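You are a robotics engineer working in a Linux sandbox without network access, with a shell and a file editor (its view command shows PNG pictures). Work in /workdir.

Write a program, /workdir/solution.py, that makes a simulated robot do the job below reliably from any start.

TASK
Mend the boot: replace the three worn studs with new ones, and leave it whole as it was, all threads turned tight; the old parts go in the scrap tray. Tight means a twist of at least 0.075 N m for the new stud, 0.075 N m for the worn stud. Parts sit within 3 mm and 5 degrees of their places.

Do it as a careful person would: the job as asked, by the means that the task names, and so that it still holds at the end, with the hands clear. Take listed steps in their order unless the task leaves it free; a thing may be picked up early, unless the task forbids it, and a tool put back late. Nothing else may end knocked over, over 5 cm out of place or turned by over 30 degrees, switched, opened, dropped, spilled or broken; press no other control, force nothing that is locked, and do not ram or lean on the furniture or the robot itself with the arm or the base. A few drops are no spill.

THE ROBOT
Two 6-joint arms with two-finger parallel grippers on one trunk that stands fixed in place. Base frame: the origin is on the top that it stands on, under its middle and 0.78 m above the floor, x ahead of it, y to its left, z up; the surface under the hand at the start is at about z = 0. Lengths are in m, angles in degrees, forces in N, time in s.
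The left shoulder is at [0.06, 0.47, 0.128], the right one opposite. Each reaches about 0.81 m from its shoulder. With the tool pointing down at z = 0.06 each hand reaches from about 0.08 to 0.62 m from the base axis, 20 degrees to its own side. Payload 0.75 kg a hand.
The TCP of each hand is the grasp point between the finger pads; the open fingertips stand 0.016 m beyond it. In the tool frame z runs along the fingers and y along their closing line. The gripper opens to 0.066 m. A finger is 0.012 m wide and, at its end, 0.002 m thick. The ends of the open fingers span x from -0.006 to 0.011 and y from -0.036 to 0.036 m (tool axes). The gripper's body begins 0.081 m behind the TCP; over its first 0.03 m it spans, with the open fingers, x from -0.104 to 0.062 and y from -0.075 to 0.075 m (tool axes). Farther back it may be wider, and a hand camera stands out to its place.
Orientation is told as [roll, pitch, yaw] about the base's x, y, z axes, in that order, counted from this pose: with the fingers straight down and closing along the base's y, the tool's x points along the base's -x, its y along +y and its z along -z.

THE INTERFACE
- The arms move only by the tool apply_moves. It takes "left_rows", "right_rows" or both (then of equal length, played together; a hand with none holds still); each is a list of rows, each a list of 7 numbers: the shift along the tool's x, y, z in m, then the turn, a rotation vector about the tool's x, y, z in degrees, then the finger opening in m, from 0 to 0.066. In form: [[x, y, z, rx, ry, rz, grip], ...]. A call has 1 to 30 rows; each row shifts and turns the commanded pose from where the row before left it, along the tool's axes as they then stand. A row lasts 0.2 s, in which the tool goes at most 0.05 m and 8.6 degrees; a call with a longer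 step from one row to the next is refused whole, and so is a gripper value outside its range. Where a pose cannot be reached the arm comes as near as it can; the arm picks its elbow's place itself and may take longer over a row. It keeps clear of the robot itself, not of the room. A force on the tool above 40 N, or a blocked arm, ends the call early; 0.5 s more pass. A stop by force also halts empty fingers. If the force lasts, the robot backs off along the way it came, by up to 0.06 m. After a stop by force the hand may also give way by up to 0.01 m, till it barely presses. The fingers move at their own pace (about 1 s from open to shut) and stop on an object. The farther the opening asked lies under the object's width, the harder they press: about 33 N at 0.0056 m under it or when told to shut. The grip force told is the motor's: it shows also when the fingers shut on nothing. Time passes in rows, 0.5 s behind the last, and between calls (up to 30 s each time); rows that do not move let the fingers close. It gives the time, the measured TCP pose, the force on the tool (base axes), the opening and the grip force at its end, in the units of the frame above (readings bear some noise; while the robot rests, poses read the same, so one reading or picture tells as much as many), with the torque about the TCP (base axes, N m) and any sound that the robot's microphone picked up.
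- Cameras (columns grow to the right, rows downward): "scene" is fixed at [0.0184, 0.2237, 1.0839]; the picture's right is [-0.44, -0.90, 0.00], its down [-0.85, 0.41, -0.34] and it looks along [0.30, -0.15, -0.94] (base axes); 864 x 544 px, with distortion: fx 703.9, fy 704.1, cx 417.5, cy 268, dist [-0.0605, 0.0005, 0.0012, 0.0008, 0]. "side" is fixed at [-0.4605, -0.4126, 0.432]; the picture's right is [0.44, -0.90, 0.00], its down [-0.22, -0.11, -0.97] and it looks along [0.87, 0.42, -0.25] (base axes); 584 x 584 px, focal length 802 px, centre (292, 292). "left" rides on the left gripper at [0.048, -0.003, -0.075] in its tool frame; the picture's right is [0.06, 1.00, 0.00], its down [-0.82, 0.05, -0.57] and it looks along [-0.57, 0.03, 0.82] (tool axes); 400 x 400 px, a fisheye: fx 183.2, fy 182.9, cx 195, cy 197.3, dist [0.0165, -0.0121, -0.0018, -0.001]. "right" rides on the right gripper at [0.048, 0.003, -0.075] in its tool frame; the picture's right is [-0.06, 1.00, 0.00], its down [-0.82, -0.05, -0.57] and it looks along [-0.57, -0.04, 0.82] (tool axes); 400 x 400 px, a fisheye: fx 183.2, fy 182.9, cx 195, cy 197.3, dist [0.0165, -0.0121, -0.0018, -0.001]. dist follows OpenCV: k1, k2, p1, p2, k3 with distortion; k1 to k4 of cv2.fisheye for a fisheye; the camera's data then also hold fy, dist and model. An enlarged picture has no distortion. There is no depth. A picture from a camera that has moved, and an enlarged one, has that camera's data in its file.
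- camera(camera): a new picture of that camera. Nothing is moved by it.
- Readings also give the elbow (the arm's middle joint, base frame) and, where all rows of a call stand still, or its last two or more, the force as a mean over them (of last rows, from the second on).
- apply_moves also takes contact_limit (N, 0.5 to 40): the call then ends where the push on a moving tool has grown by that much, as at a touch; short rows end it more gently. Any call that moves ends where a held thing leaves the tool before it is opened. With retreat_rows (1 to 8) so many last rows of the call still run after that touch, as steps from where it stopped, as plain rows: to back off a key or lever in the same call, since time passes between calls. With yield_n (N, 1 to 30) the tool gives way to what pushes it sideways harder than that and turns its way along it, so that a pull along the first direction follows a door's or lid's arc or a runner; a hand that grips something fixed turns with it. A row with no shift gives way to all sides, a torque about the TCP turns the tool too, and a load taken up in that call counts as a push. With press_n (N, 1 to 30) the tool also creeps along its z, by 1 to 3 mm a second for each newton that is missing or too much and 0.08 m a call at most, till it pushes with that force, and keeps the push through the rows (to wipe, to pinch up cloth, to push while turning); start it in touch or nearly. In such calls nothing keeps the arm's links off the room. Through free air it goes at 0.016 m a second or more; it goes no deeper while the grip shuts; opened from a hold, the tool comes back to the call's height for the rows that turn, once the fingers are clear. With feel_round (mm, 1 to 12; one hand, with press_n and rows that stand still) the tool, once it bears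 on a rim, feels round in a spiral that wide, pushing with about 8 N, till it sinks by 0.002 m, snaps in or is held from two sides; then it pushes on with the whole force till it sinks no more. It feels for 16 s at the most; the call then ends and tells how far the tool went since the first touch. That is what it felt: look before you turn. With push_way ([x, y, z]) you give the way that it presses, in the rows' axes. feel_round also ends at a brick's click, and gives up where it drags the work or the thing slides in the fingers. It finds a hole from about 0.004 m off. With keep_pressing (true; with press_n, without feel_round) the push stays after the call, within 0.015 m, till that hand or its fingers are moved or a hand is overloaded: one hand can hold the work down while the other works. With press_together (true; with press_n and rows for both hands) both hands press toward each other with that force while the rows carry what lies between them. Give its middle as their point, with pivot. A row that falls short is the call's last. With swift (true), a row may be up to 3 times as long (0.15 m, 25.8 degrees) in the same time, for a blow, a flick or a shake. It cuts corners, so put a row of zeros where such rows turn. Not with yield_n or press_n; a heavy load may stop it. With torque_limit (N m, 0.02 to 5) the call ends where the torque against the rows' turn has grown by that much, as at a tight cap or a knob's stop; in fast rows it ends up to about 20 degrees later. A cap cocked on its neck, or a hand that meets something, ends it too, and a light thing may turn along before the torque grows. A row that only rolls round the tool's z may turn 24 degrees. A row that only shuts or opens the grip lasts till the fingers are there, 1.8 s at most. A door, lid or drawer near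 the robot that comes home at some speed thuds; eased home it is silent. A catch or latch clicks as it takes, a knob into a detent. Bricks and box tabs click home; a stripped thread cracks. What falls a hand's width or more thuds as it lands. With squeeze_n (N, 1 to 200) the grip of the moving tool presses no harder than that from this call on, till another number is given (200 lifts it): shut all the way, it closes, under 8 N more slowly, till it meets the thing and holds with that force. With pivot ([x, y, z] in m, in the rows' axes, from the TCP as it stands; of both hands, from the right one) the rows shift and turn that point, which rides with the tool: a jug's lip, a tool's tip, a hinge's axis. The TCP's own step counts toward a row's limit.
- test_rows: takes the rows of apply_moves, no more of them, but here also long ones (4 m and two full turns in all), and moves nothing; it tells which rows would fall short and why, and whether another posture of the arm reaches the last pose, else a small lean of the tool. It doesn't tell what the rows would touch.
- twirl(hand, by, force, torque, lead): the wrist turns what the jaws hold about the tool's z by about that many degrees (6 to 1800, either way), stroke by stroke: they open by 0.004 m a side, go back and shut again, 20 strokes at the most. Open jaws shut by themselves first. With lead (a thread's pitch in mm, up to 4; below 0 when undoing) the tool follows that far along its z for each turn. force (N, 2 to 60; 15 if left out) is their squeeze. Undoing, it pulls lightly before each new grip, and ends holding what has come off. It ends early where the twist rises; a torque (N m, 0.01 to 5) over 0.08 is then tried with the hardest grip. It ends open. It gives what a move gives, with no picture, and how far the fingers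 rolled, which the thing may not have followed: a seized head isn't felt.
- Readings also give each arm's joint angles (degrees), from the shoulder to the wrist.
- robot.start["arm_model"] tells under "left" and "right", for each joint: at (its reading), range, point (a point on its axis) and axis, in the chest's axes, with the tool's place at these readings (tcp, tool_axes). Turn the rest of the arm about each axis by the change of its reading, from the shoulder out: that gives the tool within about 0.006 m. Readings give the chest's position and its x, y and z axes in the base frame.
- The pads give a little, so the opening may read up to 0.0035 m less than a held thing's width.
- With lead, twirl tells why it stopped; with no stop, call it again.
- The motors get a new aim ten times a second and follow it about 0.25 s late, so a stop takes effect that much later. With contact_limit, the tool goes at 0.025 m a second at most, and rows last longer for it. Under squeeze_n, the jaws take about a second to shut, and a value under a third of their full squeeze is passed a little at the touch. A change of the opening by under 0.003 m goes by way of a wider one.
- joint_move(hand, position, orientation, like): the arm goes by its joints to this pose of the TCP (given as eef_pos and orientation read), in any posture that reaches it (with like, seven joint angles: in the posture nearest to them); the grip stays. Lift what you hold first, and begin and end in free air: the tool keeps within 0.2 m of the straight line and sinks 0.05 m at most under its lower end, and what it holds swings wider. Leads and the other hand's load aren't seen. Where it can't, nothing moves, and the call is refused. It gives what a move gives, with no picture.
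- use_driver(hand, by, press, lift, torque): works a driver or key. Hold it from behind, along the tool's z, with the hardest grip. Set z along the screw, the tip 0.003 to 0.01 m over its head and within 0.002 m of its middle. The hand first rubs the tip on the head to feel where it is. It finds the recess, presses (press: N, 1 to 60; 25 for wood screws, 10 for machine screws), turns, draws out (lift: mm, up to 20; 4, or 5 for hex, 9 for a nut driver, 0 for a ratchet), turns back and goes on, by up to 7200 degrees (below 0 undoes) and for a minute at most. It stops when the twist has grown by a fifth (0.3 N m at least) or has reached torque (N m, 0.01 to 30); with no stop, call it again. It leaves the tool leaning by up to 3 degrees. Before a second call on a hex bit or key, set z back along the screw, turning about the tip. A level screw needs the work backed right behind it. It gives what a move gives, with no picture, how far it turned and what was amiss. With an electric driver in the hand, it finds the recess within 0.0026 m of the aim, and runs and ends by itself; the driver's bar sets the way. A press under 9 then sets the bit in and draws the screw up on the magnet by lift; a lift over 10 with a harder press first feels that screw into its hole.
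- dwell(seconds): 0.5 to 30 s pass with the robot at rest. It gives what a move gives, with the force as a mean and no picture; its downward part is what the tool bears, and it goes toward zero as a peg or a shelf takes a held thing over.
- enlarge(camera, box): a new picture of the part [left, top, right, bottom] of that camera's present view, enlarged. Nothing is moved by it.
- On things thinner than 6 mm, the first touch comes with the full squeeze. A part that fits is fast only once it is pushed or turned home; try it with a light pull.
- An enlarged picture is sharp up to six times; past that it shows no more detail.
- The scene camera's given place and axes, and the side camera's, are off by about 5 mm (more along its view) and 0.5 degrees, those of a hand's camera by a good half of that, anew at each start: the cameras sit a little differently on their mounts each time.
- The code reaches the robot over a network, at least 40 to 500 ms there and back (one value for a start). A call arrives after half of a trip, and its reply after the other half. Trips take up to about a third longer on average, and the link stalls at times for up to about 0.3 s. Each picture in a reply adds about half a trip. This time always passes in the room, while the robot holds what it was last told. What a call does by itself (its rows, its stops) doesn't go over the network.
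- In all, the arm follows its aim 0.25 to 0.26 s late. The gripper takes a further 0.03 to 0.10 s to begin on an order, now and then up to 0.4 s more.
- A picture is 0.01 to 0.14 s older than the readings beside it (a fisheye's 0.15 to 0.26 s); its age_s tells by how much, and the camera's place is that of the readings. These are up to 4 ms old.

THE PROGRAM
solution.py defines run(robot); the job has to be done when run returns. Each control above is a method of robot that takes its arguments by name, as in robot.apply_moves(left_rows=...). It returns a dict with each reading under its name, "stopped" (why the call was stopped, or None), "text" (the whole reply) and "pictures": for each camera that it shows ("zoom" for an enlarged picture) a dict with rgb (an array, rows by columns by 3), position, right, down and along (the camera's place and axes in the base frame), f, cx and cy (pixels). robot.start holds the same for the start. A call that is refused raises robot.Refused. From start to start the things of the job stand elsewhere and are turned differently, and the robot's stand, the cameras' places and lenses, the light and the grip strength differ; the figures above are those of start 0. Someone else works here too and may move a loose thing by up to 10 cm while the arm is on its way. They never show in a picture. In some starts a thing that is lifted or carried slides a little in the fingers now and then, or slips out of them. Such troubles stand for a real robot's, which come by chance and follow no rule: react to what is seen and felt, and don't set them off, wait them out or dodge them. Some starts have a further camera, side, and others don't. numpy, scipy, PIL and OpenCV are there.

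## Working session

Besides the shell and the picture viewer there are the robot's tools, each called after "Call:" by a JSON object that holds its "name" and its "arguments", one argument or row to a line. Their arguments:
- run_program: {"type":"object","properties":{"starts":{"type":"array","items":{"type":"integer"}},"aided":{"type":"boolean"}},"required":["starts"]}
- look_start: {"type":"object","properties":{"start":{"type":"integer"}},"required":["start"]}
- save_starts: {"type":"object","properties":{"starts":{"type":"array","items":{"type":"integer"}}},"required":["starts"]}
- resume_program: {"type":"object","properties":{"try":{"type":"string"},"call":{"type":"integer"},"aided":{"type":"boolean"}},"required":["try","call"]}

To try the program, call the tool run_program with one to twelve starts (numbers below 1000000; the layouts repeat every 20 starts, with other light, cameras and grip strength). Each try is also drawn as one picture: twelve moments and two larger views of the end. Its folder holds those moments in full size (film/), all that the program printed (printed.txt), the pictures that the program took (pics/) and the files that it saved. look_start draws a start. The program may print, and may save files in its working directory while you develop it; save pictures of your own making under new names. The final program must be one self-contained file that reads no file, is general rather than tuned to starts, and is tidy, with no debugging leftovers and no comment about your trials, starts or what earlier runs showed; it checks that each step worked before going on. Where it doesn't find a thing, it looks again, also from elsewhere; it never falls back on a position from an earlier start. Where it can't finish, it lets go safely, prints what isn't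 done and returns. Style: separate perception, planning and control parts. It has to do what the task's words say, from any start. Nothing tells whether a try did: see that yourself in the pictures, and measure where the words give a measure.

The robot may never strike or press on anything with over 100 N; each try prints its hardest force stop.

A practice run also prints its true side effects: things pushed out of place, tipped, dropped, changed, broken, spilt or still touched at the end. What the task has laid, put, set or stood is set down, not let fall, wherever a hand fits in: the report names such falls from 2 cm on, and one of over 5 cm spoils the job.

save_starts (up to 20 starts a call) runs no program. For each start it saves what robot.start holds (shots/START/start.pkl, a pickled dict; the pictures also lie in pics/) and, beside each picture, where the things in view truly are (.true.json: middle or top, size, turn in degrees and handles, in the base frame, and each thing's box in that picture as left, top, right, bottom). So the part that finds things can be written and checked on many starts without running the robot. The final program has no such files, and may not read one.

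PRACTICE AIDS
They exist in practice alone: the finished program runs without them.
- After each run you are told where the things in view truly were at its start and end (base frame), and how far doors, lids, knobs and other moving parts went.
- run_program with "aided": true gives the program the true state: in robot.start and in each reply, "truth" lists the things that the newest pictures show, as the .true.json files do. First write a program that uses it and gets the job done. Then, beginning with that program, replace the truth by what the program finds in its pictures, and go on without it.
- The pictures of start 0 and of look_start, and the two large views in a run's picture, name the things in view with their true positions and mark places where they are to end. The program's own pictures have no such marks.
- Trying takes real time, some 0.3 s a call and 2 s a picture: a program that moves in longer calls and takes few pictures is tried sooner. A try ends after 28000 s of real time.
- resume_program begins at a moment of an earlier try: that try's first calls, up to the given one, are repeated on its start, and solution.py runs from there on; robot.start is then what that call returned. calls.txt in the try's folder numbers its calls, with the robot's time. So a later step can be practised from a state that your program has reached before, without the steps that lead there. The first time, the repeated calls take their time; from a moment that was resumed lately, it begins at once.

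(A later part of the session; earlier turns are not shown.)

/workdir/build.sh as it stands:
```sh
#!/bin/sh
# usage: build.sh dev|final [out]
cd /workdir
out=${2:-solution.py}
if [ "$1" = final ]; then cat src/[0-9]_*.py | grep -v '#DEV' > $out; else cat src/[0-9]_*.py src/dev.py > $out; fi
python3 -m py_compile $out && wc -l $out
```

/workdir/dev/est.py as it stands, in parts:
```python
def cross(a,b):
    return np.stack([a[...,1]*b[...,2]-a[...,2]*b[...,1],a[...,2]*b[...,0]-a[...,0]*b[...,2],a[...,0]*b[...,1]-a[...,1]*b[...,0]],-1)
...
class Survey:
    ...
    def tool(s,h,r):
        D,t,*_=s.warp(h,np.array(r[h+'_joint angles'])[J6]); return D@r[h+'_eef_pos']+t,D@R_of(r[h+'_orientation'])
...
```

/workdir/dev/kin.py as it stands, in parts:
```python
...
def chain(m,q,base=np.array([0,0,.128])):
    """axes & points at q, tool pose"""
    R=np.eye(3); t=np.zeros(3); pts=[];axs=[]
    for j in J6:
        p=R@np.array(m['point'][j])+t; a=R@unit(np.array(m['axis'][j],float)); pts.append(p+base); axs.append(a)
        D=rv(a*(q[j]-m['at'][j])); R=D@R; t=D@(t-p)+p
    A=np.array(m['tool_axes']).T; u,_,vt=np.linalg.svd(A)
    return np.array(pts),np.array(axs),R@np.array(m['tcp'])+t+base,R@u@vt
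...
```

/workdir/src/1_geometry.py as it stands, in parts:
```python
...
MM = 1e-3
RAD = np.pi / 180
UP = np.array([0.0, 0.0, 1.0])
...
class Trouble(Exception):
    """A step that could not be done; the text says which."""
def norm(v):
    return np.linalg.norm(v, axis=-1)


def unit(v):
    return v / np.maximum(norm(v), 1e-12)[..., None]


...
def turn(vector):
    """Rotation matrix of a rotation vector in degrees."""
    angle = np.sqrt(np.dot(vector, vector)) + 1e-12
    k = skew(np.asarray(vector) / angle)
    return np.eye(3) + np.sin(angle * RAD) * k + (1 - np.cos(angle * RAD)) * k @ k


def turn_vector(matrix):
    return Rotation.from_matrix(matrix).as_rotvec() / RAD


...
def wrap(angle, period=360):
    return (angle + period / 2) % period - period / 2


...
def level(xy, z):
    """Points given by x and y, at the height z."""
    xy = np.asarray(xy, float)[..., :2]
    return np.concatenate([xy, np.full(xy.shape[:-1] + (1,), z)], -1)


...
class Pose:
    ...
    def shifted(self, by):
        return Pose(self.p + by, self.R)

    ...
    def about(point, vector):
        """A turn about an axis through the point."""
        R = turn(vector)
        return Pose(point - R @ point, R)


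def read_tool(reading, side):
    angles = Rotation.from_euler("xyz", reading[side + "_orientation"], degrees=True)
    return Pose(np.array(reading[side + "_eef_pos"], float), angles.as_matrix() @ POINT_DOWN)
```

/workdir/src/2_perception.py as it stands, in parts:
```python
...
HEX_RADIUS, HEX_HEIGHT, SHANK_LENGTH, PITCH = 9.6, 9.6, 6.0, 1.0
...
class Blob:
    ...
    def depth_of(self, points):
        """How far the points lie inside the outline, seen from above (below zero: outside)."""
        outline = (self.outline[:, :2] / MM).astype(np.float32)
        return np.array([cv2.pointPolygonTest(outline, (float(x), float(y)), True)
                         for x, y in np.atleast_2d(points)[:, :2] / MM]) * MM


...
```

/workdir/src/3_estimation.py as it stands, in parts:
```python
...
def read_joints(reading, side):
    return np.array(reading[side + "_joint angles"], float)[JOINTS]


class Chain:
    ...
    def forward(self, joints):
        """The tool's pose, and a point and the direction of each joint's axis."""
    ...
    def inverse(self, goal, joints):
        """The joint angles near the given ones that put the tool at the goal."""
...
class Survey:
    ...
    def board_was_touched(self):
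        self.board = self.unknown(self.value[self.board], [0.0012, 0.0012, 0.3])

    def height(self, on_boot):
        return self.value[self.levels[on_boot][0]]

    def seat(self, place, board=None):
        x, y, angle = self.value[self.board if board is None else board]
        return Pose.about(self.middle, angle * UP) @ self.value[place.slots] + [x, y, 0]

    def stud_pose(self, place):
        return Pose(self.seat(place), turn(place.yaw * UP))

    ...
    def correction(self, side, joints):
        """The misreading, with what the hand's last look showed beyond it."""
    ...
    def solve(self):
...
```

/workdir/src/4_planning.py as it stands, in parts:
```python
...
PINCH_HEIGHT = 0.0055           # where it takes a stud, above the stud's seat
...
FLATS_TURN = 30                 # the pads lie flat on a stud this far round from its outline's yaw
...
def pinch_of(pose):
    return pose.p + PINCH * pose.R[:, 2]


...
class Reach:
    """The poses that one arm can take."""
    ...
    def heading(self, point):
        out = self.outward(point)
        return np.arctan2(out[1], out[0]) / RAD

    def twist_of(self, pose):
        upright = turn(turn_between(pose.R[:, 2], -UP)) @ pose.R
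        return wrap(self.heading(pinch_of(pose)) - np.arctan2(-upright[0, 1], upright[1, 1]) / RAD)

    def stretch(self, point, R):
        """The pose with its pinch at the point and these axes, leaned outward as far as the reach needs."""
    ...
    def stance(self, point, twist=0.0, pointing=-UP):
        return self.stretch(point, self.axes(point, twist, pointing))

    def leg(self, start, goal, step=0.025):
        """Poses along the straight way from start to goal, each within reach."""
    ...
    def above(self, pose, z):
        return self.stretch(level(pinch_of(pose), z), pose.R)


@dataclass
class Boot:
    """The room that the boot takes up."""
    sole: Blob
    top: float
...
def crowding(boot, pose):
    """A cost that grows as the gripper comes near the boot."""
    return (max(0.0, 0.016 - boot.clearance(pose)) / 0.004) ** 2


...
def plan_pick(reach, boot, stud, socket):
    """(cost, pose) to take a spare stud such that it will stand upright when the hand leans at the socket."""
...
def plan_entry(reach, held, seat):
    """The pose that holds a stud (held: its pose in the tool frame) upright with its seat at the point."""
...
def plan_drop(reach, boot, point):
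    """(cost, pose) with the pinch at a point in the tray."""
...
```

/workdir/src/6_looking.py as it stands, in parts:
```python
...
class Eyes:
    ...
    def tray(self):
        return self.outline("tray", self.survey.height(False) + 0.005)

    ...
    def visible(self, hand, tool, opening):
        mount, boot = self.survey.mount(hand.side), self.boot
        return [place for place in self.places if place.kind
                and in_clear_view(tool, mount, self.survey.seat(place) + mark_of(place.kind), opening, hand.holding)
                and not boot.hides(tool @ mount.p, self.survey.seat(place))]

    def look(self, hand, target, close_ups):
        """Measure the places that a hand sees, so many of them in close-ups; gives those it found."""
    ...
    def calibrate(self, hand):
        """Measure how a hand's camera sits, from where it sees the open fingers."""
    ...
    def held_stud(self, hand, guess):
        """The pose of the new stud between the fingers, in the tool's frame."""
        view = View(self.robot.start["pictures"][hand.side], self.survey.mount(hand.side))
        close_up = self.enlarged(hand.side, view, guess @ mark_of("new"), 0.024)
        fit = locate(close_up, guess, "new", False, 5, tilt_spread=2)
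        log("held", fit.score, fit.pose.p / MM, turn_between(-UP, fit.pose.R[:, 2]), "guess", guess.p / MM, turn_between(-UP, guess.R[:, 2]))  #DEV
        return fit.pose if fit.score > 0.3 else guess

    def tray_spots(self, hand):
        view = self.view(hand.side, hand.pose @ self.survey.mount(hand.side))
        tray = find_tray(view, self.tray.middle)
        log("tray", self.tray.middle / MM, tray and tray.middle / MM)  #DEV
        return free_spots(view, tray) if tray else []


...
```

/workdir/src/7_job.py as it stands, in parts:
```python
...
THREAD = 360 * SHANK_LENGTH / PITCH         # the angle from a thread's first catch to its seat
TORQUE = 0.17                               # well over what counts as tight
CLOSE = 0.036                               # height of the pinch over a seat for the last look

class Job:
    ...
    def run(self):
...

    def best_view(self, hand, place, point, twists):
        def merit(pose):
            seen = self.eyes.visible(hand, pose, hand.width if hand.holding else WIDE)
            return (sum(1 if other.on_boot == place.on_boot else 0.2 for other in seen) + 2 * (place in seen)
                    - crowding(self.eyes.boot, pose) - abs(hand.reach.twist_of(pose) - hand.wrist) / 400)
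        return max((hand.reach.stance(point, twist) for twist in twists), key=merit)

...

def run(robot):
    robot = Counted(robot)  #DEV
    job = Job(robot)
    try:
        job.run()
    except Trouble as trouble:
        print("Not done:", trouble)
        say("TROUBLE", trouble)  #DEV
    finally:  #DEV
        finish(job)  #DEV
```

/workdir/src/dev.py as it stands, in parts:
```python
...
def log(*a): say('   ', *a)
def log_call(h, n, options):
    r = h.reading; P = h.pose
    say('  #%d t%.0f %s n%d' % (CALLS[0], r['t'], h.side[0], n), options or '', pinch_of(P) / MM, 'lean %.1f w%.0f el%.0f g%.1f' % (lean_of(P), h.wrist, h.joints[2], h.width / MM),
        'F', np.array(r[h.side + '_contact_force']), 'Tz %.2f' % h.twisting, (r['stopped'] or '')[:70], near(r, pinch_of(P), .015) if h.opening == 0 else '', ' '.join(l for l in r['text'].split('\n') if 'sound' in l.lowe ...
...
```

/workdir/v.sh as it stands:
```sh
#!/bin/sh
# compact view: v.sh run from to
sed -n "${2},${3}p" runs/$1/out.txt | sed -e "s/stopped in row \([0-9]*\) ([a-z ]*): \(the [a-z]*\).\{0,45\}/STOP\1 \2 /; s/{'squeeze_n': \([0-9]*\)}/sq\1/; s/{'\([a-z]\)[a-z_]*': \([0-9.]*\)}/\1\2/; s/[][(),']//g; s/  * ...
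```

```bash
cd /workdir && cat > src/5_control.py <<'E'
# ======================================================================================
# Control
# ======================================================================================

WIDE, ASIDE, SHUT = 0.066, 0.029, 0.0       # finger openings; at ASIDE they pass round a stud
FIRM, HARDEST = 20, 200                     # squeeze in N
STROKE_END = 150                            # the wrist rolls between these readings, either way
SHOULDER, ROLL = np.eye(6)[1], np.eye(6)[5]
FRICTION_BAND = np.array([0.15, 0.65, 0.45, 0.15, 0.15, 0.3])   # how far each joint trails its command
LEFT_ALONE = np.array([0.35, 0, 1.0, 0, 0, 0])                  # errors of a joint that the others make up for


class Dropped(Trouble):
    """The held stud has left the fingers."""


class Hand:
    """Moves one hand to true poses, by way of the survey's correction of its readings.

    The large joints stick, so near the work the shoulder alone sets the height and the wrist
    makes the corrections across.
    """

    def __init__(self, robot, side, survey):
        self.robot, self.side, self.survey = robot, side, survey
        self.chain = survey.chains[side]
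        self.reach = Reach(self.chain)
        self.reading = robot.start
        self.opening = WIDE
        self.lead = np.zeros(6)             # how far the command is ahead of each joint

    # ---- Readings

    @property
    def joints(self):
        return read_joints(self.reading, self.side)

    @property
    def pose(self):
        return self.survey.correction(self.side, self.joints) @ read_tool(self.reading, self.side)

    @property
    def pinch(self):
        return pinch_of(self.pose)

    @property
    def wrist(self):
        """The wrist's roll; it rises when tightening."""
        return self.chain.roll_sign * self.joints[5]

    @property
    def width(self):
        return self.reading[self.side + "_grip_width"]

    @property
    def holding(self):
        return self.opening == SHUT and self.width > 0.004

    @property
    def lift(self):
        """The upward force on the tool."""
        return self.reading.get(self.side + "_mean force", self.reading[self.side + "_contact_force"])[2]

    @property
    def twisting(self):
        """The torque with which the wrist tightens."""
        return -np.dot(self.reading[self.side + "_ft_torque"], read_tool(self.reading, self.side).R[:, 2])

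    # ---- Rows

    def row(self, shift=(0, 0, 0), vector=(0, 0, 0)):
        return [float(v) for v in (*shift, *vector, self.opening)]

    def rows_by(self, motion, step=0.03):
        vector = turn_vector(motion.R)
        count = int(max(1, np.ceil(norm(motion.p) / step), np.ceil(norm(vector) / 8)))
        return [self.row(turn(vector * k / count).T @ motion.p / count, vector / count) for k in range(count)]

    def roll_rows(self, angle, pitch=0.0, rate=23):
        count = int(max(1, np.ceil(abs(angle) / rate)))
        return [self.row((0, 0, pitch * MM * angle / 360 / count), (0, 0, angle / count))] * count

    def joint_motion(self, joints, change):
        return self.chain.forward(joints)[0].inverse() @ self.chain.forward(joints + change)[0]

    def send(self, rows, change=0, **options):
        """Play rows that change the joints' command so much; gives whether a limit stopped them."""
        was_holding, before = self.holding, self.joints
        for first in range(0, len(rows), 30):
            self.reading = self.robot.apply_moves(**{self.side + "_rows": rows[first:first + 30]}, **options)
            if self.reading["stopped"]:
                break
        self.lead = np.clip(self.lead + change - (self.joints - before), -FRICTION_BAND, FRICTION_BAND) * (1 - ROLL)
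        log_call(self, len(rows), options)  #DEV
        if was_holding and self.opening == SHUT and not self.holding:
            raise Dropped("a stud slipped out of the fingers")
        if self.reading["stopped"] and "torque_limit" not in options:
            raise Trouble(f"the {self.side} hand met something")
        return bool(self.reading["stopped"])

    # ---- Long moves

    def readings_for(self, goal, joints):
        """What the pose and the joints will read when the tool is truly at the goal."""
        offset = self.chain.forward(self.joints)[0].p - read_tool(self.reading, self.side).p
        for _ in range(2):
            read = self.survey.correction(self.side, joints).inverse() @ goal
            joints = self.chain.inverse(read.shifted(offset), joints)
        return read, joints

    def go(self, goal, step=0.03):
        rows, last, joints, lead = [], read_tool(self.reading, self.side), self.joints, self.lead
        for pose in self.reach.leg(self.pose, goal):
            read, after = self.readings_for(pose, joints)
            lead = np.where(abs(after - joints) > 0.15, np.sign(after - joints) * FRICTION_BAND, lead)
            command = read @ self.joint_motion(after, lead - self.lead)
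            rows += self.rows_by(last.inverse() @ command, step)
            last, joints = command, after
        self.send(rows)
        self.lead = lead

    def travel(self, goal, z):
        """Go straight up to the height z, then over to the goal, rolling on the spot first."""
        if self.pinch[2] < z - 0.012:
            self.go(self.reach.above(self.pose, z), 0.015)
        angle = self.reach.twist_of(goal) - self.reach.twist_of(self.pose)
        if abs(angle) > 40:
            self.send(self.roll_rows(angle))
        self.go(goal)

    # ---- Fine moves

    def nudge(self, step, rest=0):
        """Move the joints by small angles, first taking up the slack of those that have to turn back."""
        way = np.sign(step) * (abs(step) > 0.06)
        change = step + way * (FRICTION_BAND - way * self.lead) * (1 - ROLL)
        self.send(self.rows_by(self.joint_motion(self.joints, change), 0.006) + [self.row()] * rest, change)

    def swing(self, height, rest=0):
        """Raise or lower the hand by the shoulder alone."""
        self.nudge(-SHOULDER * height / norm((self.pinch - self.chain.shoulder)[:2]) / RAD, rest)

    def settle(self, goal, across=0.0008, along=0.0016, tries=8):
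        """Bring the pinch to that of the goal, within these bounds; gives the error that is left."""
        for attempt in range(tries + 1):
            error = pinch_of(goal) - self.pinch
            _, points, axes = self.chain.forward(self.joints)
            slopes = np.vstack([np.cross(axes, pinch_of(read_tool(self.reading, self.side)) - points).T * RAD, axes.T])
            gap = np.r_[error, turn_vector(goal.R @ self.pose.R.T)]
            if attempt == tries or (norm(error[:2]) < across and abs(error[2]) < along and norm(gap[3:]) < 2):
                log("settle", attempt, error / MM, norm(gap[3:]))  #DEV
                return error
            if abs(error[2]) < 0.7 * along:
                gap[2] = 0
            free = abs(np.linalg.solve(slopes, gap)) >= LEFT_ALONE
            weights, step = np.array([1e4] * 3 + [1] * 3), np.zeros(6)
            step[free] = np.linalg.lstsq(slopes[:, free] * weights[:, None], gap * weights, rcond=None)[0]
            self.nudge(step)

    def touch_down(self, most):
        """Lower the hand until it bears lightly on something; gives whether it does."""
        start, lowered = self.pinch[2], 0
        while start - self.pinch[2] < most:
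            self.swing(-0.0035, rest=2)
            lowered += 0.0035
            lag = lowered - (start - self.pinch[2])
            if lag > 0.013 or (lag > 0.005 and self.lift > 5):
                return True
        return False

    def comes_away(self):
        """Pull lightly on the held stud: does it rise, or is it still in its thread?"""
        self.shut(HARDEST)
        start = self.pinch[2]
        for pull in range(1, 6):
            self.swing(0.004, rest=2)
            if self.pinch[2] - start > 0.0035:
                return True
            if pull > 1 and self.lift < -11:
                break
        self.send(self.rows_by(self.joint_motion(self.joints, SHOULDER * (FRICTION_BAND + 0.4 * pull))))
        self.lead = np.zeros(6)
        return False

    # ---- Fingers and wrist

    def open(self, opening):
        if opening != self.opening:
            self.opening = opening
            self.send([self.row()])

    def shut(self, squeeze):
        self.opening = SHUT
        self.send([self.row()], squeeze_n=squeeze)
        return self.holding

    def roll(self, angle, pitch=0.0, rate=23, **options):
        """Gives how far the wrist rolled, and whether a limit stopped it."""
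        before = self.wrist
        stopped = self.send(self.roll_rows(angle, pitch, rate), **options)
        return self.wrist - before, stopped

    def regrip(self, direction, point):
        """Let go of a stud, roll back by whole flats for a stroke in that direction, and take it at the point."""
        flats = (STROKE_END + 8 + direction * self.wrist) // 60
        twist = self.reach.twist_of(self.pose) - direction * 60 * flats
        self.open(ASIDE)
        self.roll(-direction * 60 * flats)
        error = self.settle(self.reach.stance(point, twist), 0.0013, 0.0018)
        if norm(error) > 0.004 or not self.shut(FIRM):
            raise Trouble("the fingers lost their place on a stud")

    def tighten(self, torque):
        """Twist a seated stud home in small steps. Gives whether the torque was reached, and the angle."""
        self.shut(HARDEST)
        start, width, last = self.wrist, self.width, 0
        while self.wrist - start < 24 and self.wrist < 168 and self.width < width + 0.001:
            self.send(self.roll_rows(2) + [self.row()] * 2)
            if min(last, self.twisting) > torque:
                return True, self.wrist - start
            last = self.twisting
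        return False, self.wrist - start


E
python3 - <<'E'
p='/workdir/src/4_planning.py'; s=open(p).read()
s=s.replace('''        return self.stretch(level(pinch_of(pose), z), pose.R)
''','''        return self.stretch(level(pinch_of(pose), z), pose.R)

    def raised(self, pose, height):
        """The pose swung up about the shoulder."""
        arm = level(pinch_of(pose) - self.chain.shoulder, 0)
        return Pose.about(self.chain.shoulder, np.cross(unit(arm), UP) * height / norm(arm) / RAD) @ pose
''')
open(p,'w').write(s)
p='/workdir/src/7_job.py'; s=open(p).read()
a=s.index("    def best_view("); b=s.index("def run(robot):")
s=s[:a]+'''    def best_view(self, hand, place, poses):
        def merit(pose):
            seen = self.eyes.visible(hand, pose, hand.width if hand.holding else WIDE)
            return (sum(1 if other.on_boot == place.on_boot else 0.2 for other in seen) + 2 * (place in seen)
                    - crowding(self.eyes.boot, pose) - abs(hand.reach.twist_of(pose) - hand.wrist) / 400)
        return max(poses, key=merit)

    def hover(self, hand, place):
        """Bring a hand over a place, and have it find the place from there."""
        point = level(self.survey.seat(place), self.travel_height)
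        poses = [hand.reach.stance(point, twist) for twist in np.arange(-150, 151, 30)]
        hand.travel(self.best_view(hand, place, poses), point[2])
        if not hand.holding:
            hand.open(WIDE)
        found = self.eyes.look(hand, place, 2)
        if len(found) < 2 and place not in found:
            raise Trouble("the studs are not where they were")
        if hand.side not in self.eyes.calibrated:
            self.eyes.calibrate(hand)

    def reach_down(self, hand, goal):
        hand.open(ASIDE)
        hand.settle(hand.reach.raised(goal, 0.012), 0.0012, 0.004)
        if norm(hand.settle(goal)) > 0.003:
            raise Trouble("the fingers did not get round a stud")

    def take_out(self, hand, place):
        reach = hand.reach

        def grip_point(undone=0):
            return self.survey.seat(place) + (PINCH_HEIGHT + PITCH * MM * min(undone, THREAD) / 360) * UP
        self.hover(hand, place)
        flat = (reach.heading(grip_point()) - place.yaw - FLATS_TURN) % 60
        poses = [reach.raised(reach.stance(grip_point(), flat + twist), CLOSE) for twist in (-60, 0, 60)]
        hand.travel(self.best_view(hand, place, poses), 0)
        self.eyes.look(hand, place, 3)
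        self.reach_down(hand, reach.stance(grip_point(), hand.wrist + wrap(flat - hand.wrist, 60)))
        if not hand.shut(HARDEST):
            raise Trouble("the worn stud was not between the fingers")
        self.survey.board_was_touched()
        undone = -hand.roll(-60, PITCH, rate=8)[0]
        while undone < 1.7 * THREAD:
            hand.regrip(-1, grip_point(undone))
            stroke = hand.wrist + STROKE_END
            if -100 < THREAD - undone - stroke < 150:       # never let go where the thread is about to end
                stroke = max(60, THREAD - undone - 150)
            undone -= hand.roll(-stroke, PITCH)[0]
            log("undone", undone)  #DEV
            if undone > THREAD - 60 and hand.comes_away():
                place.kind = "socket"
                return
        raise Trouble("a worn stud does not come off")

    def scrap(self, hand):
        reach, boot = hand.reach, self.eyes.boot
        hand.travel(reach.above(plan_drop(reach, boot, self.eyes.tray.middle)[1], self.travel_height), self.travel_height)
        spots = self.eyes.tray_spots(hand)
        if not spots:
            raise Trouble("the tray was not found")
        spot, _ = max(spots, key=lambda spot: 400 * min(spot[1], 0.022) - 30 * norm(spot[0] - hand.chain.shoulder)
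                      + 100 * min(-boot.sole.depth_of(spot[0])[0], 0.07))
        goal = reach.raised(plan_drop(reach, boot, level(spot, self.survey.height(False) + 0.003))[1], 0.02)
        hand.travel(reach.above(goal, self.travel_height), self.travel_height)
        hand.go(goal, 0.02)
        hand.settle(goal, 0.003, 0.008)
        hand.touch_down(0.04)
        hand.open(ASIDE)

    def pick(self, hand, spare, place):
        survey, reach = self.survey, hand.reach

        def plan():
            return plan_pick(reach, self.eyes.boot, survey.stud_pose(spare), survey.seat(place))[1]
        hand.travel(reach.above(plan(), self.travel_height), self.travel_height)
        hand.open(WIDE)
        self.eyes.look(hand, spare, 1)
        hand.go(reach.raised(plan(), 0.04), 0.02)
        if spare not in self.eyes.look(hand, spare, 3):
            raise Trouble("a spare stud is not where it was")
        self.reach_down(hand, plan().shifted(-0.001 * UP))
        if not hand.shut(HARDEST):
            raise Trouble("the spare stud was not between the fingers")
        held = hand.pose.inverse() @ survey.stud_pose(spare)
        spare.kind = None
        survey.board_was_touched()
        hand.swing(0.02)
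        return held

    def put_in(self, hand, place, held):
        survey, reach = self.survey, hand.reach

        def entry(height):
            return reach.raised(plan_entry(reach, held, survey.seat(place) + SHANK_LENGTH * MM * UP), height)
        self.hover(hand, place)
        held = self.eyes.held_stud(hand, held)
        hand.travel(entry(0.024), 0)
        self.eyes.look(hand, place, 3)
        held = self.eyes.held_stud(hand, held)
        hand.settle(entry(0.012), 0.0012, 0.004)
        hand.settle(entry(0.004), 0.0005, 0.002)
        hand.touch_down(0.012)
        log("at mouth", (hand.pose @ held.p - survey.seat(place)) / MM)  #DEV
        survey.board_was_touched()
        done = hand.roll(90, PITCH, rate=8)[0]
        if hand.comes_away():
            raise Trouble("a new stud did not catch its thread")
        place.kind = "new"
        turned = None
        while done < 1.5 * THREAD:
            if turned is None or hand.wrist > STROKE_END - 45:
                hand.regrip(1, survey.seat(place) + (PINCH_HEIGHT + PITCH * MM * max(0, THREAD - done) / 360) * UP)
            fast = min(THREAD - 70 - done, STROKE_END - hand.wrist)
            if fast > 20:
                turned, stopped = hand.roll(fast, PITCH, torque_limit=0.07)
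            else:
                turned, stopped = hand.roll(min(120, STROKE_END - 10 - hand.wrist), PITCH, rate=8, torque_limit=0.05)
            done += turned
            log("done", done)  #DEV
            if stopped:
                tight, turned = hand.tighten(TORQUE)
                done += turned
                log("tight", tight, turned)  #DEV
                if tight:
                    hand.open(ASIDE)
                    return
        raise Trouble("a new stud does not become tight")


'''+s[b:]
s=s.replace("CLOSE = 0.036                               # height of the pinch over a seat for the last look","CLOSE = 0.032                               # height over its goal from which a hand takes its last look")
s=s.replace("TORQUE = 0.17 ","TORQUE = 0.16 ")
open(p,'w').write(s)
E
sh build.sh dev
```

```text
1553 solution.py
```

Call:
{"name": "run_program", "arguments": {
  "starts": [0,1,16,19],
  "aided": true
}}

```text
start 0: the program ran to its end; ended at 124 s after 74 calls; force stops 1, the hardest at 46 N; side effects: none; picture: runs/016_start0/film.png
truly, at the start (base frame, m): new stud middle [0.405, 0.035, 0.148], turned 180.0 degrees; new stud middle [0.255, 0.09, 0.032], turned 180.0 degrees; new stud middle [0.255, 0.043, 0.032], turned 180.0 degrees; new stud middle [0.35, -0.091, 0.148], turned 180.0 degrees; new stud middle [0.412, -0.151, 0.148], turned 180.0 degrees; new stud middle [0.255, -0.004, 0.032], turned 180.0 degrees; worn stud middle [0.36, 0.035, 0.145], turned 180.0 degrees; worn stud middle [0.414, -0.091, 0.145], turned 180.0 degrees; worn stud middle [0.352, -0.151, 0.145], turned 180.0 degrees; scrap tray top [0.268, -0.19, 0.016], turned 180.0 degrees; black football boot middle [0.383, -0.071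, 0.078], turned 180.0 degrees; scrap tray middle [0.268, -0.19, 0.023], turned 180.0 degrees; iron last middle [0.33, -0.07, 0.051], turned 180.0 degrees; microfibre cloth middle [0.37, 0.57, 0.006]; sponge middle [0.29, 0.3, 0.016]; nail brush middle [0.45, 0.3, 0.017], turned 10.0 degrees
truly, at the end (base frame, m): new stud middle [0.405, 0.035, 0.148], turned 180.0 degrees; new stud middle [0.255, 0.09, 0.032], turned 180.0 degrees; new stud middle [0.255, 0.043, 0.032], turned 180.0 degrees; new stud middle [0.35, -0.091, 0.148], turned 180.0 degrees; new stud middle [0.412, -0.151, 0.148], turned 180.0 degrees; new stud middle [0.255, -0.004, 0.032], turned 180.0 degrees; worn stud middle [0.36, 0.035, 0.145], turned 180.0 degrees; worn stud middle [0.414, -0.091, 0.145], turned 180.0 degrees; worn stud middle [0.266, -0.226, 0.024], turned -121.0 degrees; scrap tray top [0.268, -0.19, 0.016], turned 180.0 degrees; scrap tray middle [0.268, -0.19, 0.023], turned 180.0 degrees; iron last middle [0.33, -0.07, 0.051], turned 180.0 degrees; loafer middle [0.36, -0.42, 0.042], turned 0.0 degrees; black football boot middle [0.383, -0.071, 0.078], turned 180.0 degrees; middle drawer of the bench middle [0.19, -0.05, -0.127], slid to 0.0 (shut 0.0, open 0.36); loafer middle [0.36, -0.54, 0.042], turned 0.0 degrees
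truly, parts that move: spray bottle trigger turns from 0 (shut) to 20 (open) degrees: -0 at the start, -0 to -0 on the way, -0 at the end; middle drawer of the bench slides from 0 (shut) to 360 (open) mm: 0 at the start, 0 to 0 on the way, 0 at the end
Not done: the right hand met something

start 1: the program ran to its end; ended at 971 s after 561 calls; force stops 0; side effects: none; picture: runs/016_start1/film.png
truly, at the start (base frame, m): new stud middle [0.405, 0.135, 0.148], turned 180.0 degrees; new stud middle [0.255, 0.19, 0.032], turned 180.0 degrees; new stud middle [0.255, 0.143, 0.032], turned 180.0 degrees; new stud middle [0.35, 0.009, 0.148], turned 180.0 degrees; new stud middle [0.412, -0.051, 0.148], turned 180.0 degrees; new stud middle [0.255, 0.096, 0.032], turned 180.0 degrees; worn stud middle [0.36, 0.135, 0.145], turned 180.0 degrees; worn stud middle [0.414, 0.009, 0.145], turned 180.0 degrees; worn stud middle [0.352, -0.051, 0.145], turned 180.0 degrees; scrap tray top [0.268, -0.09, 0.016], turned 180.0 degrees; black football boot middle [0.383, 0.029, 0.078], turned 180.0 degrees; scrap tray middle [0.268, -0.09, 0.023], turned 180.0 degrees; iron last middle [0.33, 0.03, 0.051], turned 180.0 degrees; sponge middle [0.29, 0.4, 0.016]; spray bottle trigger middle [0.616, 0.362, 0.225], turned to -0.0 degrees (shut 0.0, open 20.0); loafer middle [0.36, -0.32, 0.042], turned 0.0 degrees
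truly, at the end (base frame, m): new stud middle [0.405, 0.135, 0.148], turned -180.0 degrees; new stud middle [0.36, 0.135, 0.148], turned -133.0 degrees; new stud middle [0.415, 0.009, 0.148], turned 104.0 degrees; new stud middle [0.351, 0.009, 0.148], turned -180.0 degrees; new stud middle [0.413, -0.051, 0.148], turned -180.0 degrees; new stud middle [0.353, -0.051, 0.148], turned -150.0 degrees; worn stud middle [0.256, -0.055, 0.026], turned 44.0 degrees; worn stud middle [0.256, -0.095, 0.024], turned 143.0 degrees; worn stud middle [0.273, -0.12, 0.026], turned -63.0 degrees; scrap tray top [0.267, -0.088, 0.016], turned 179.0 degrees; loafer middle [0.36, -0.44, 0.042], turned 0.0 degrees; sponge middle [0.29, 0.4, 0.016]; loafer middle [0.36, -0.32, 0.042], turned 0.0 degrees; nail brush middle [0.45, 0.4, 0.017], turned 10.0 degrees; microfibre cloth middle [0.37, 0.67, 0.006]; water jug middle [0.635, 0.52, 0.09], turned -70.0 degrees
truly, parts that move: spray bottle trigger turns from 0 (shut) to 20 (open) degrees: -0 at the start, -0 to -0 on the way, -0 at the end; right drawer of the bench slides from 0 (shut) to 360 (open) mm: 0 at the start, 0 to 0 on the way, 0 at the end

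start 16: the program ran to its end; ended at 540 s after 335 calls; force stops 0; side effects: none; picture: runs/016_start16/film.png
truly, at the start (base frame, m): new stud middle [0.405, 0.235, 0.148], turned 180.0 degrees; new stud middle [0.255, 0.29, 0.032], turned 180.0 degrees; new stud middle [0.255, 0.243, 0.032], turned 180.0 degrees; new stud middle [0.35, 0.109, 0.148], turned 180.0 degrees; new stud middle [0.412, 0.049, 0.148], turned 180.0 degrees; new stud middle [0.255, 0.196, 0.032], turned 180.0 degrees; worn stud middle [0.36, 0.235, 0.145], turned 180.0 degrees; worn stud middle [0.414, 0.109, 0.145], turned 180.0 degrees; worn stud middle [0.352, 0.049, 0.145], turned 180.0 degrees; scrap tray top [0.268, 0.01, 0.016], turned 180.0 degrees; black football boot middle [0.383, 0.129, 0.078], turned 180.0 degrees; iron last middle [0.33, 0.13, 0.051], turned 180.0 degrees; loafer middle [0.36, -0.34, 0.042], turned 0.0 degrees; scrap tray middle [0.268, 0.01, 0.023], turned 180.0 degrees; loafer middle [0.36, -0.22, 0.042], turned 0.0 degrees; sponge middle [0.29, 0.5, 0.016]
truly, at the end (base frame, m): new stud middle [0.404, 0.235, 0.148], turned -180.0 degrees; new stud middle [0.254, 0.29, 0.032], turned -180.0 degrees; new stud middle [0.352, 0.049, 0.148], turned 100.0 degrees; new stud middle [0.35, 0.109, 0.148], turned -180.0 degrees; new stud middle [0.412, 0.049, 0.148], turned -180.0 degrees; new stud middle [0.359, 0.235, 0.148], turned 117.0 degrees; worn stud middle [0.25, 0.026, 0.024], turned 116.0 degrees; worn stud middle [0.414, 0.11, 0.145], turned -180.0 degrees; worn stud middle [0.272, 0.039, 0.024], turned 53.0 degrees; scrap tray top [0.268, 0.009, 0.016], turned -180.0 degrees; sponge middle [0.29, 0.5, 0.016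]; loafer middle [0.36, -0.34, 0.042], turned 0.0 degrees; spray bottle trigger middle [0.616, 0.463, 0.225], turned to -0.0 degrees (shut 0.0, open 20.0); nail brush middle [0.45, 0.5, 0.017], turned 10.0 degrees; loafer middle [0.36, -0.22, 0.042], turned 0.0 degrees; black football boot middle [0.383, 0.13, 0.078], turned -180.0 degrees
truly, parts that move: spray bottle trigger turns from 0 (shut) to 20 (open) degrees: -0 at the start, -0 to -0 on the way, -0 at the end

start 19: the program ran to its end; ended at 911 s after 574 calls; force stops 0; side effects: none; picture: runs/016_start19/film.png
truly, at the start (base frame, m): new stud middle [0.405, 0.185, 0.148], turned 180.0 degrees; new stud middle [0.255, 0.24, 0.032], turned 180.0 degrees; new stud middle [0.255, 0.193, 0.032], turned 180.0 degrees; new stud middle [0.35, 0.059, 0.148], turned 180.0 degrees; new stud middle [0.412, -0.001, 0.148], turned 180.0 degrees; new stud middle [0.255, 0.146, 0.032], turned 180.0 degrees; worn stud middle [0.36, 0.185, 0.145], turned 180.0 degrees; worn stud middle [0.414, 0.059, 0.145], turned 180.0 degrees; worn stud middle [0.352, -0.001, 0.145], turned 180.0 degrees; scrap tray top [0.268, -0.04, 0.016], turned 180.0 degrees; black football boot middle [0.383, 0.079, 0.078], turned 180.0 degrees; loafer middle [0.36, -0.39, 0.042], turned 0.0 degrees; iron last middle [0.33, 0.08, 0.051], turned 180.0 degrees; loafer middle [0.36, -0.27, 0.042], turned 0.0 degrees; sponge middle [0.29, 0.45, 0.016]; scrap tray middle [0.268, -0.04, 0.023], turned 180.0 degrees
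truly, at the end (base frame, m): new stud middle [0.405, 0.185, 0.148], turned -180.0 degrees; new stud middle [0.352, -0.001, 0.148], turned 81.0 degrees; new stud middle [0.414, 0.059, 0.148], turned 77.0 degrees; new stud middle [0.35, 0.059, 0.148], turned -180.0 degrees; new stud middle [0.412, -0.001, 0.148], turned -180.0 degrees; new stud middle [0.36, 0.185, 0.148], turned 111.0 degrees; worn stud middle [0.255, -0.03, 0.026], turned 109.0 degrees; worn stud middle [0.262, -0.067, 0.026], turned 110.0 degrees; worn stud middle [0.277, -0.013, 0.024], turned 46.0 degrees; scrap tray top [0.269, -0.041, 0.016], turned -180.0 degrees; loafer middle [0.36, -0.39, 0.042], turned 0.0 degrees; sponge middle [0.29, 0.45, 0.016]; nail brush middle [0.45, 0.45, 0.017], turned 10.0 degrees; loafer middle [0.36, -0.27, 0.042], turned 0.0 degrees; microfibre cloth middle [0.37, 0.72, 0.006]; water jug middle [0.635, 0.57, 0.09], turned -70.0 degrees
truly, parts that move: spray bottle trigger turns from 0 (shut) to 20 (open) degrees: -0 at the start, -0 to -0 on the way, -0 at the end; right drawer of the bench slides from 0 (shut) to 360 (open) mm: 0 at the start, 0 to 0 on the way, 0 at the end
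```

```bash
cd /workdir; n=$(wc -l < runs/016_start0/out.txt); sh v.sh 016_start0 $((n-16)) $n; echo; sh v.sh 016_start16 1 16; for r in 0 1 16 19; do echo $r; grep -E "settle" runs/016_start$r/out.txt | awk '{printf "%s ",$2}'; echo; grep -E "tight|mouth|step" runs/016_start$r/out.txt | tr -s ' ' | tr '\n' ';'; echo; done
```

```text
 #60 t106 r n4 263.8 -180.5 215.2 L11.6 w-120 el100 g15.4 F 2.9 4.1 0.9 Tz -0.02 worn 0.266 -0.187 0.218 -65.0 12 
 tray 264.2 -179.1 26.3 264.2 -185.1 26.3
 #62 t108 r n2 257.6 -210.6 207.7 L3.4 w-122 el100 g15.4 F -1. -0.7 0.8 Tz 0.00 worn 0.259 -0.217 0.21 -67.0 4 
 #63 t111 r n14 257.2 -210.5 45.1 L3.7 w-121 el122 g15.4 F 1.2 -0.3 1.9 Tz 0.00 worn 0.259 -0.215 0.046 -68.0 4 
 settle 0 0.5 0.1 -0.6 0.397
 #64 t112 r n3 257. -210.6 40.5 L3.1 w-121 el122 g15.4 F 0.1 0. 2.3 Tz 0.00 worn 0.258 -0.216 0.041 -68.0 4 
 #65 t114 r n3 255.6 -211.3 35.5 L2.2 w-121 el122 g15.4 F -1.1 -0.7 2. Tz 0.01 worn 0.257 -0.216 0.036 -68.0 3 
 #66 t115 r n3 254.8 -212.3 30.5 L1.4 w-121 el122 g15.4 F -0.9 -1. 0.8 Tz -0.02 worn 0.256 -0.218 0.031 -68.0 2 
 #67 t116 r n3 254. -213.8 26.4 L0.6 w-121 el122 g15.4 F -1.2 -1.2 1.6 Tz -0.03 worn 0.255 -0.219 0.027 -68.0 2 
 #68 t117 r n3 253.8 -213.8 25.5 L0.4 w-121 el122 g15.4 F -2.8 -3.6 10.6 Tz 0.00 worn 0.255 -0.219 0.026 -68.0 2 
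 #69 t118 r n3 253.9 -213.7 25.4 L0.4 w-121 el122 g15.4 F -0.6 -2.4 14.9 Tz -0.05 worn 0.255 -0.219 0.026 -68.0 2 
 #70 t120 r n3 254.7 -213.5 24.4 L0.3 w-121 el122 g15.4 F -2. -2.7 19.8 Tz -0.04 worn 0.256 -0.218 0.026 -68.0 4 
 #71 t121 r n3 255.3 -213.5 21.2 L0.3 w-121 el122 g15.4 F -0.4 -3.1 20.4 Tz -0.00 worn 0.256 -0.218 0.026 -67.0 8 
 #72 t122 r n3 255.6 -213.2 17.5 L0.7 w-121 el122 g15.4 F 1.3 -1.3 19.4 Tz -0.05 worn 0.257 -0.218 0.026 -68.0 15 
 #73 t123 r n3 255.6 -213.1 17.1 L0.9 w-121 el122 g15.3 F -3.1 -5.7 26.7 Tz -0.05 worn 0.257 -0.218 0.026 -68.0 16 
 #74 t124 r n1 254.9 -217.3 17.3 L1.9 w-122 el122 g29.0 F -0.2 2.3 3.4 Tz 0.05 STOP1 the force 
TROUBLE the right hand met something

 #1 t1 l n3 275. 222.7 299.6 L0.7 w-0 el77 g66.2 F 1.2 -2.3 3. Tz -0.03 
 #2 t4 l n10 300. 470.5 311.4 L0.7 w1 el91 g66.2 F -3.4 -0.1 -3.9 Tz -0.01 
 place worn True 352.9 54.6 119.5 yaw 32 0.9 5.6 -21.5
 place new True 350.3 115.6 119.5 yaw 28 0.3 6.6 -21.5
 place worn True 359.4 244.3 119.5 yaw 31 -0.6 9.3 -21.5
 place new True 413.7 54.8 119.5 yaw 29 1.7 5.8 -21.5
 place new True 405.3 244.6 119.5 yaw 30 0.3 9.6 -21.5
 place new True 415.8 116.1 119.5 yaw 32 1.8 7.1 -21.5
 place new False 250.5 244.7 20.2 yaw 30 -4.5 1.7 -4.8
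 place new False 250.6 197.5 20.2 yaw 30 -4.4 1.5 -4.8
 place new False 250.2 291.9 20.2 yaw 30 -4.8 1.9 -4.8
=== step left 359.4 244.3 119.5 250.6 197.5 20.2
 #6 t10 l n3 301.9 471.2 313. L0.8 w-59 el90 g66.2 F -2.9 0.6 -3.4 Tz -0.05 
 #7 t13 l n11 363.4 244.8 223.9 L0.4 w-60 el83 g66.2 F -2.9 2.8 -2.3 Tz 0.01 
 LOOK left vis 1 2 4 5 6 7 8 8n:0.2 7n:0.1 6n:0.1 2wZ:0.0/0.5 4n:0.4 5n:0.1 1n:0.4 3nZ:0.0/-0.9 own 0. 0. -0. 0. -0. -0. lev 132.0 17.6 brd -0. -0. 0.
 finger 0.8925188 2. -0.4 0.9
0
1 1 0 0 0 0 0 0 1 0 0 
=== step right [ 345.2 -146.5 134.6] [247.8 3.5 17.7];
1
1 1 3 2 0 0 1 1 2 0 0 2 1 3 3 3 2 1 0 0 0 0 2 2 3 2 1 1 2 0 0 0 1 2 3 1 8 7 2 0 8 0 2 8 0 2 8 1 1 2 2 4 1 0 0 0 5 3 2 4 4 2 2 1 0 3 2 
=== step left [346.7 136.4 127.5] [242.7 190.1 25.3]; at mouth [-0.3 -0.2 7. ]; tight True 9;=== step left [410.4 9. 137.7] [251.5 144.4 23.7]; at mouth [-0. -1.8 3.4]; tight True 1.7;=== step right [352.1 -54.4 139.4] [255.1 93.6 24.8]; at mouth [0.1 0.3 5.4]; tight True 15.3;
16
2 1 2 0 3 2 1 0 0 0 0 3 1 1 3 2 0 0 0 0 0 0 2 4 0 2 1 2 3 2 1 1 0 1 2 2 1 3 2 1 0 0 0 0 
=== step left [359.4 244.3 119.5] [250.6 197.5 20.2]; at mouth [ 0.4 -0.2 5.6]; tight True 14.6;=== step left [350.1 54.1 142.4] [250.8 246.2 27.3]; at mouth [-1.1 0.8 3.8]; tight True 13.2;
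19
1 6 0 2 0 0 0 0 0 0 0 1 1 3 1 1 5 2 1 0 1 0 0 3 4 3 1 0 1 2 2 0 2 7 0 1 2 2 4 2 0 2 1 3 0 3 2 5 5 0 1 2 0 2 1 1 2 1 1 2 3 8 2 4 2 4 2 2 3 2 
=== step left [360.4 202.1 126.4] [252.3 158. 21.3]; at mouth [0. 0. 6.2]; tight True 17.1;=== step left [411.7 63.1 136.8] [251.6 196.7 22. ]; at mouth [-0.6 -0.5 4.8]; tight True 16.3;=== step left [354.6 -1.1 138.9] [254.7 239.6 23.5]; at mouth [-0.4 -0.3 3.6]; tight True 15.9;
```

View /workdir/runs/016_start0/film.png

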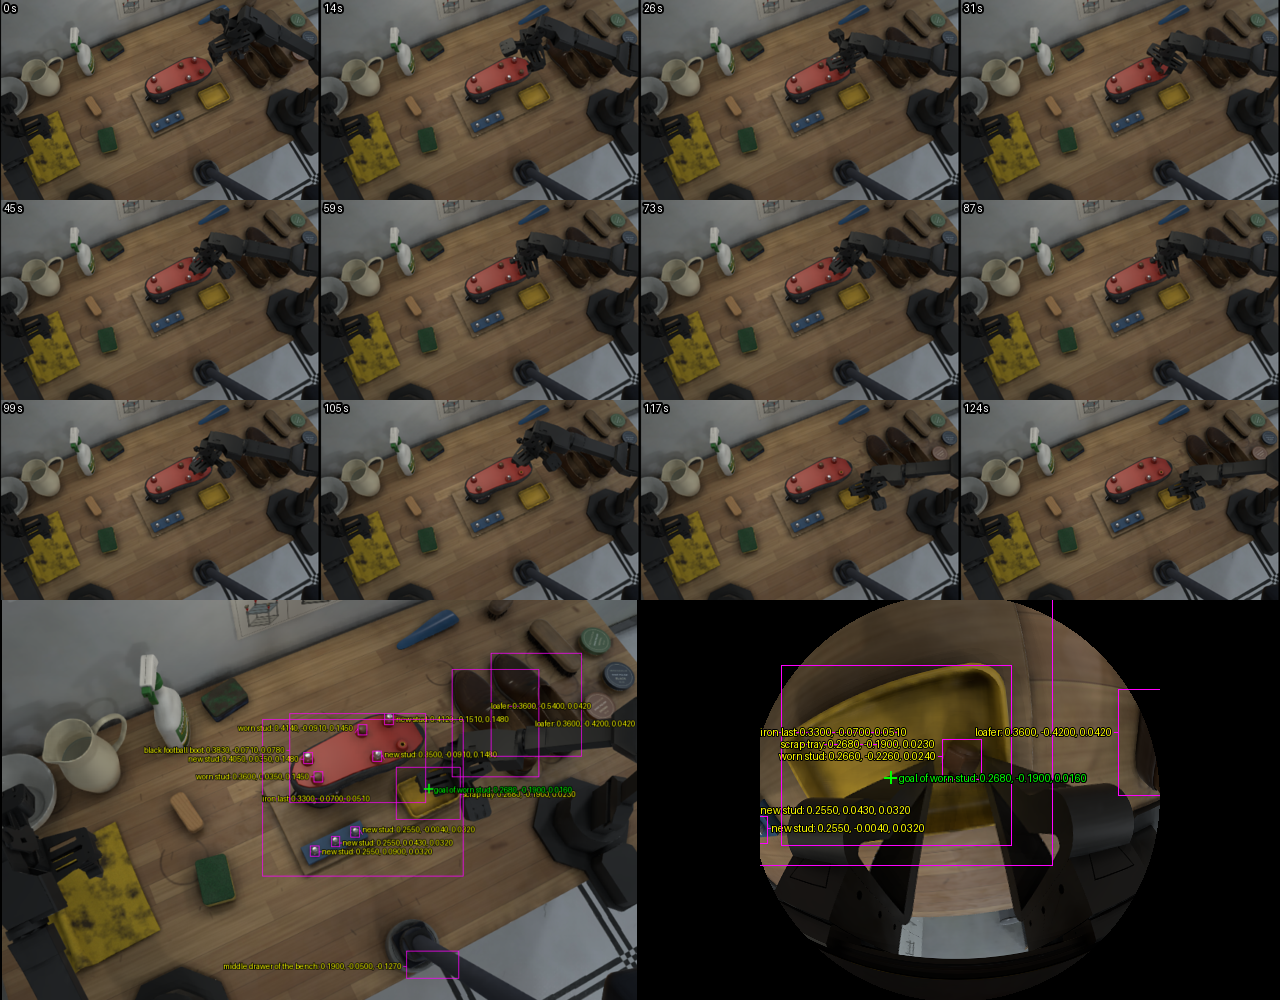

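```bash
cd /workdir && ls runs/016_start16/pics | head -8; n=$(grep -n "=== step" runs/016_start1/out.txt | sed -n 2p | cut -d: -f1); sh v.sh 016_start1 $((n+12)) $((n+62)) | cut -c1-110
```

```text
000_left.json
000_left.png
000_right.json
000_right.png
000_scene.json
000_scene.png
000_side.json
000_side.png
 #189 t327 l n2 413.1 5. 145.8 L9.9 w-55 el35 g28.4 F -7.1 8.4 -3.5 Tz 0.00 
 #190 t328 l n1 413.6 5.5 144.6 L9.8 w-55 el35 g28.4 F -2.3 3.3 0.5 Tz 0.01 
 settle 2 -0.4 0.1 -0.4 0.476
 #191 t329 l n1 sq200 413.7 6. 144.1 L9.7 w-55 el35 g15.9 F 0.8 -2.3 6. Tz -0.00 worn 0.414 0.009 0.145 180.0 
 #192 t332 l n8 413.4 6.4 144.2 L9.2 w-115 el34 g16.4 F -4.2 8.7 1.3 Tz -0.03 worn 0.414 0.009 0.145 -119.0 1 
 #193 t333 l n1 412.7 5.6 144.3 L9.3 w-115 el34 g29.3 F -2.4 2.3 1. Tz -0.02 
 #194 t336 l n11 412.7 6. 138. L8.7 w125 el34 g29.3 F -2.2 3.6 -1.6 Tz 0.01 
 #195 t337 l n2 413.4 5.1 139. L9.1 w125 el34 g29.3 F -0.5 0.4 -1.6 Tz -0.02 
 #196 t338 l n1 413.5 5.4 141.7 L9.2 w125 el34 g29.3 F 0.1 0.4 -3.6 Tz 0.00 
 #197 t339 l n1 413.1 5.8 144. L9.4 w125 el34 g29.3 F 9.4 -12.2 3.3 Tz 0.03 
 settle 3 0. -0.2 0.3 0.335
 #198 t340 l n1 sq20 412.1 6. 144.3 L9.3 w125 el34 g16.2 F 7. -10.2 2.3 Tz -0.02 worn 0.414 0.009 0.145 -121.0
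 #199 t344 l n12 412.6 7.5 152. L9.8 w-150 el34 g14.7 F 6.2 -9.2 5.8 Tz -0.01 worn 0.414 0.009 0.146 155.0 0 
 undone 335
 #200 t345 l n1 413.1 7.9 152.3 L9.9 w-150 el34 g28.4 F 1.5 -2.2 -1.3 Tz 0.02 
 #201 t349 l n14 413.2 8.2 154.2 L9.9 w150 el34 g28.4 F -4. 4.5 -3.8 Tz -0.01 
 #202 t350 l n3 412.6 6. 152.1 L10.2 w150 el34 g28.4 F -0.5 -0.8 2.2 Tz -0.02 
 #203 t351 l n2 413.4 4.8 144. L9.7 w150 el34 g28.4 F -1. 1.4 1.6 Tz -0.02 
 settle 2 -0.3 0.8 1.1 0.202
 #204 t353 l n1 sq20 414.3 5.1 142.6 L9.6 w151 el34 g16.3 F -2.2 2.8 1.9 Tz -0.02 worn 0.414 0.009 0.146 155.0
 #205 t356 l n14 413.6 4.9 143.5 L9.6 w-150 el34 g16.2 F 5.8 -6.8 5.2 Tz -0.02 worn 0.414 0.009 0.147 95.0 0 
 undone 635
 #206 t358 l n1 414.6 5.5 141.8 L9.6 w-150 el35 g29.1 F 1.4 -0.7 0.3 Tz 0.00 
 #207 t361 l n14 413.4 5.4 143.6 L9.2 w150 el33 g29.1 F -1.2 2.9 0.5 Tz -0.00 
 #208 t362 l n2 413.2 5.6 145.9 L9.1 w150 el33 g29.1 F -4.1 6.5 -3.8 Tz 0.02 
 settle 1 -0.1 -0. 0.1 0.385
 #209 t364 l n1 sq20 413.3 5.7 145.9 L9.3 w150 el33 g15.7 F -1.9 3.1 -0.1 Tz -0.00 worn 0.414 0.009 0.147 95.0
 #210 t368 l n14 413.2 5.8 148. L9.6 w-150 el34 g15.7 F -4.3 6.5 -5.6 Tz -0.01 worn 0.414 0.009 0.147 35.0 0 
 undone 935
 #211 t369 l n1 413.1 5.9 147.8 L9.6 w-150 el34 g29.1 F 4.3 -6. 2.5 Tz -0.02 
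 #212 t372 l n14 411.6 6.7 142.1 L8.9 w149 el35 g29.1 F 7. -9.8 3.1 Tz -0.02 
 #213 t373 l n1 412.8 5.9 147.8 L9.6 w151 el34 g29.1 F -4.6 5.9 -3.5 Tz -0.01 
 settle 1 0.3 -0.2 -1. 0.488
 #214 t375 l n1 sq20 412.8 6.1 148.6 L9.5 w151 el34 g15.8 F 2. -1.8 0.6 Tz 0.00 worn 0.414 0.009 0.147 35.0 0 
 #215 t379 l n14 413.2 6.2 150.3 L9.4 w-150 el32 g15.8 F -2.4 4.5 0.6 Tz -0.04 worn 0.414 0.009 0.148 -25.0 0 
 undone 1.24e+03
 #216 t380 l n1 413.2 6.1 150.4 L9.4 w-150 el32 g28.9 F -5.1 5.9 -2.2 Tz -0.02 
 #217 t383 l n14 413.7 5.4 152.5 L9.8 w150 el32 g28.9 F -5.8 8.9 -3.5 Tz 0.03 
 #218 t384 l n1 412.1 6.3 142.2 L9.6 w150 el36 g28.9 F 9.4 -12.6 2.6 Tz 0.03 
 #219 t386 l n2 413.7 5.7 146.9 L10.1 w150 el35 g28.9 F -5.6 6.9 -3.4 Tz 0.01 
 settle 2 -0.6 -0.1 0.7 0.431
 #220 t387 l n1 sq20 413.9 5.5 147.5 L10.1 w150 el35 g15.9 F -7. 9.2 -0.3 Tz 0.00 worn 0.414 0.009 0.148 -25.0
 #221 t391 l n14 413.6 5.5 147.9 L9.9 w-150 el34 g16.1 F 5. -7.7 9. Tz -0.00 worn 0.414 0.009 0.149 -84.0 0 
 undone 1.54e+03
 #222 t392 l n1 413.4 5.8 148.9 L9.9 w-150 el34 g29.3 F -6.3 7.8 -4. Tz -0.02 
 #223 t395 l n14 413.8 5.3 147.2 L9.9 w150 el34 g29.3 F 3.9 -4.2 1.3 Tz -0.02 
 settle 0 -0.7 0.4 1.2 0.834
 #224 t397 l n1 sq20 413.3 6. 149.3 L9.9 w150 el34 g15.9 F 3.5 -5.9 9.7 Tz 0.02 worn 0.414 0.009 0.149 -84.0 0
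 #225 t400 l n14 413.2 5.7 150.2 L9.9 w-149 el34 g16.2 F 2. -2.3 2.5 Tz 0.01 worn 0.414 0.009 0.15 -145.0 0 
 undone 1.84e+03
 #226 t401 l n1 413.4 6. 144.6 L9.6 w-150 el35 g29.1 F -1.1 1.8 -1.8 Tz 0.04 
```

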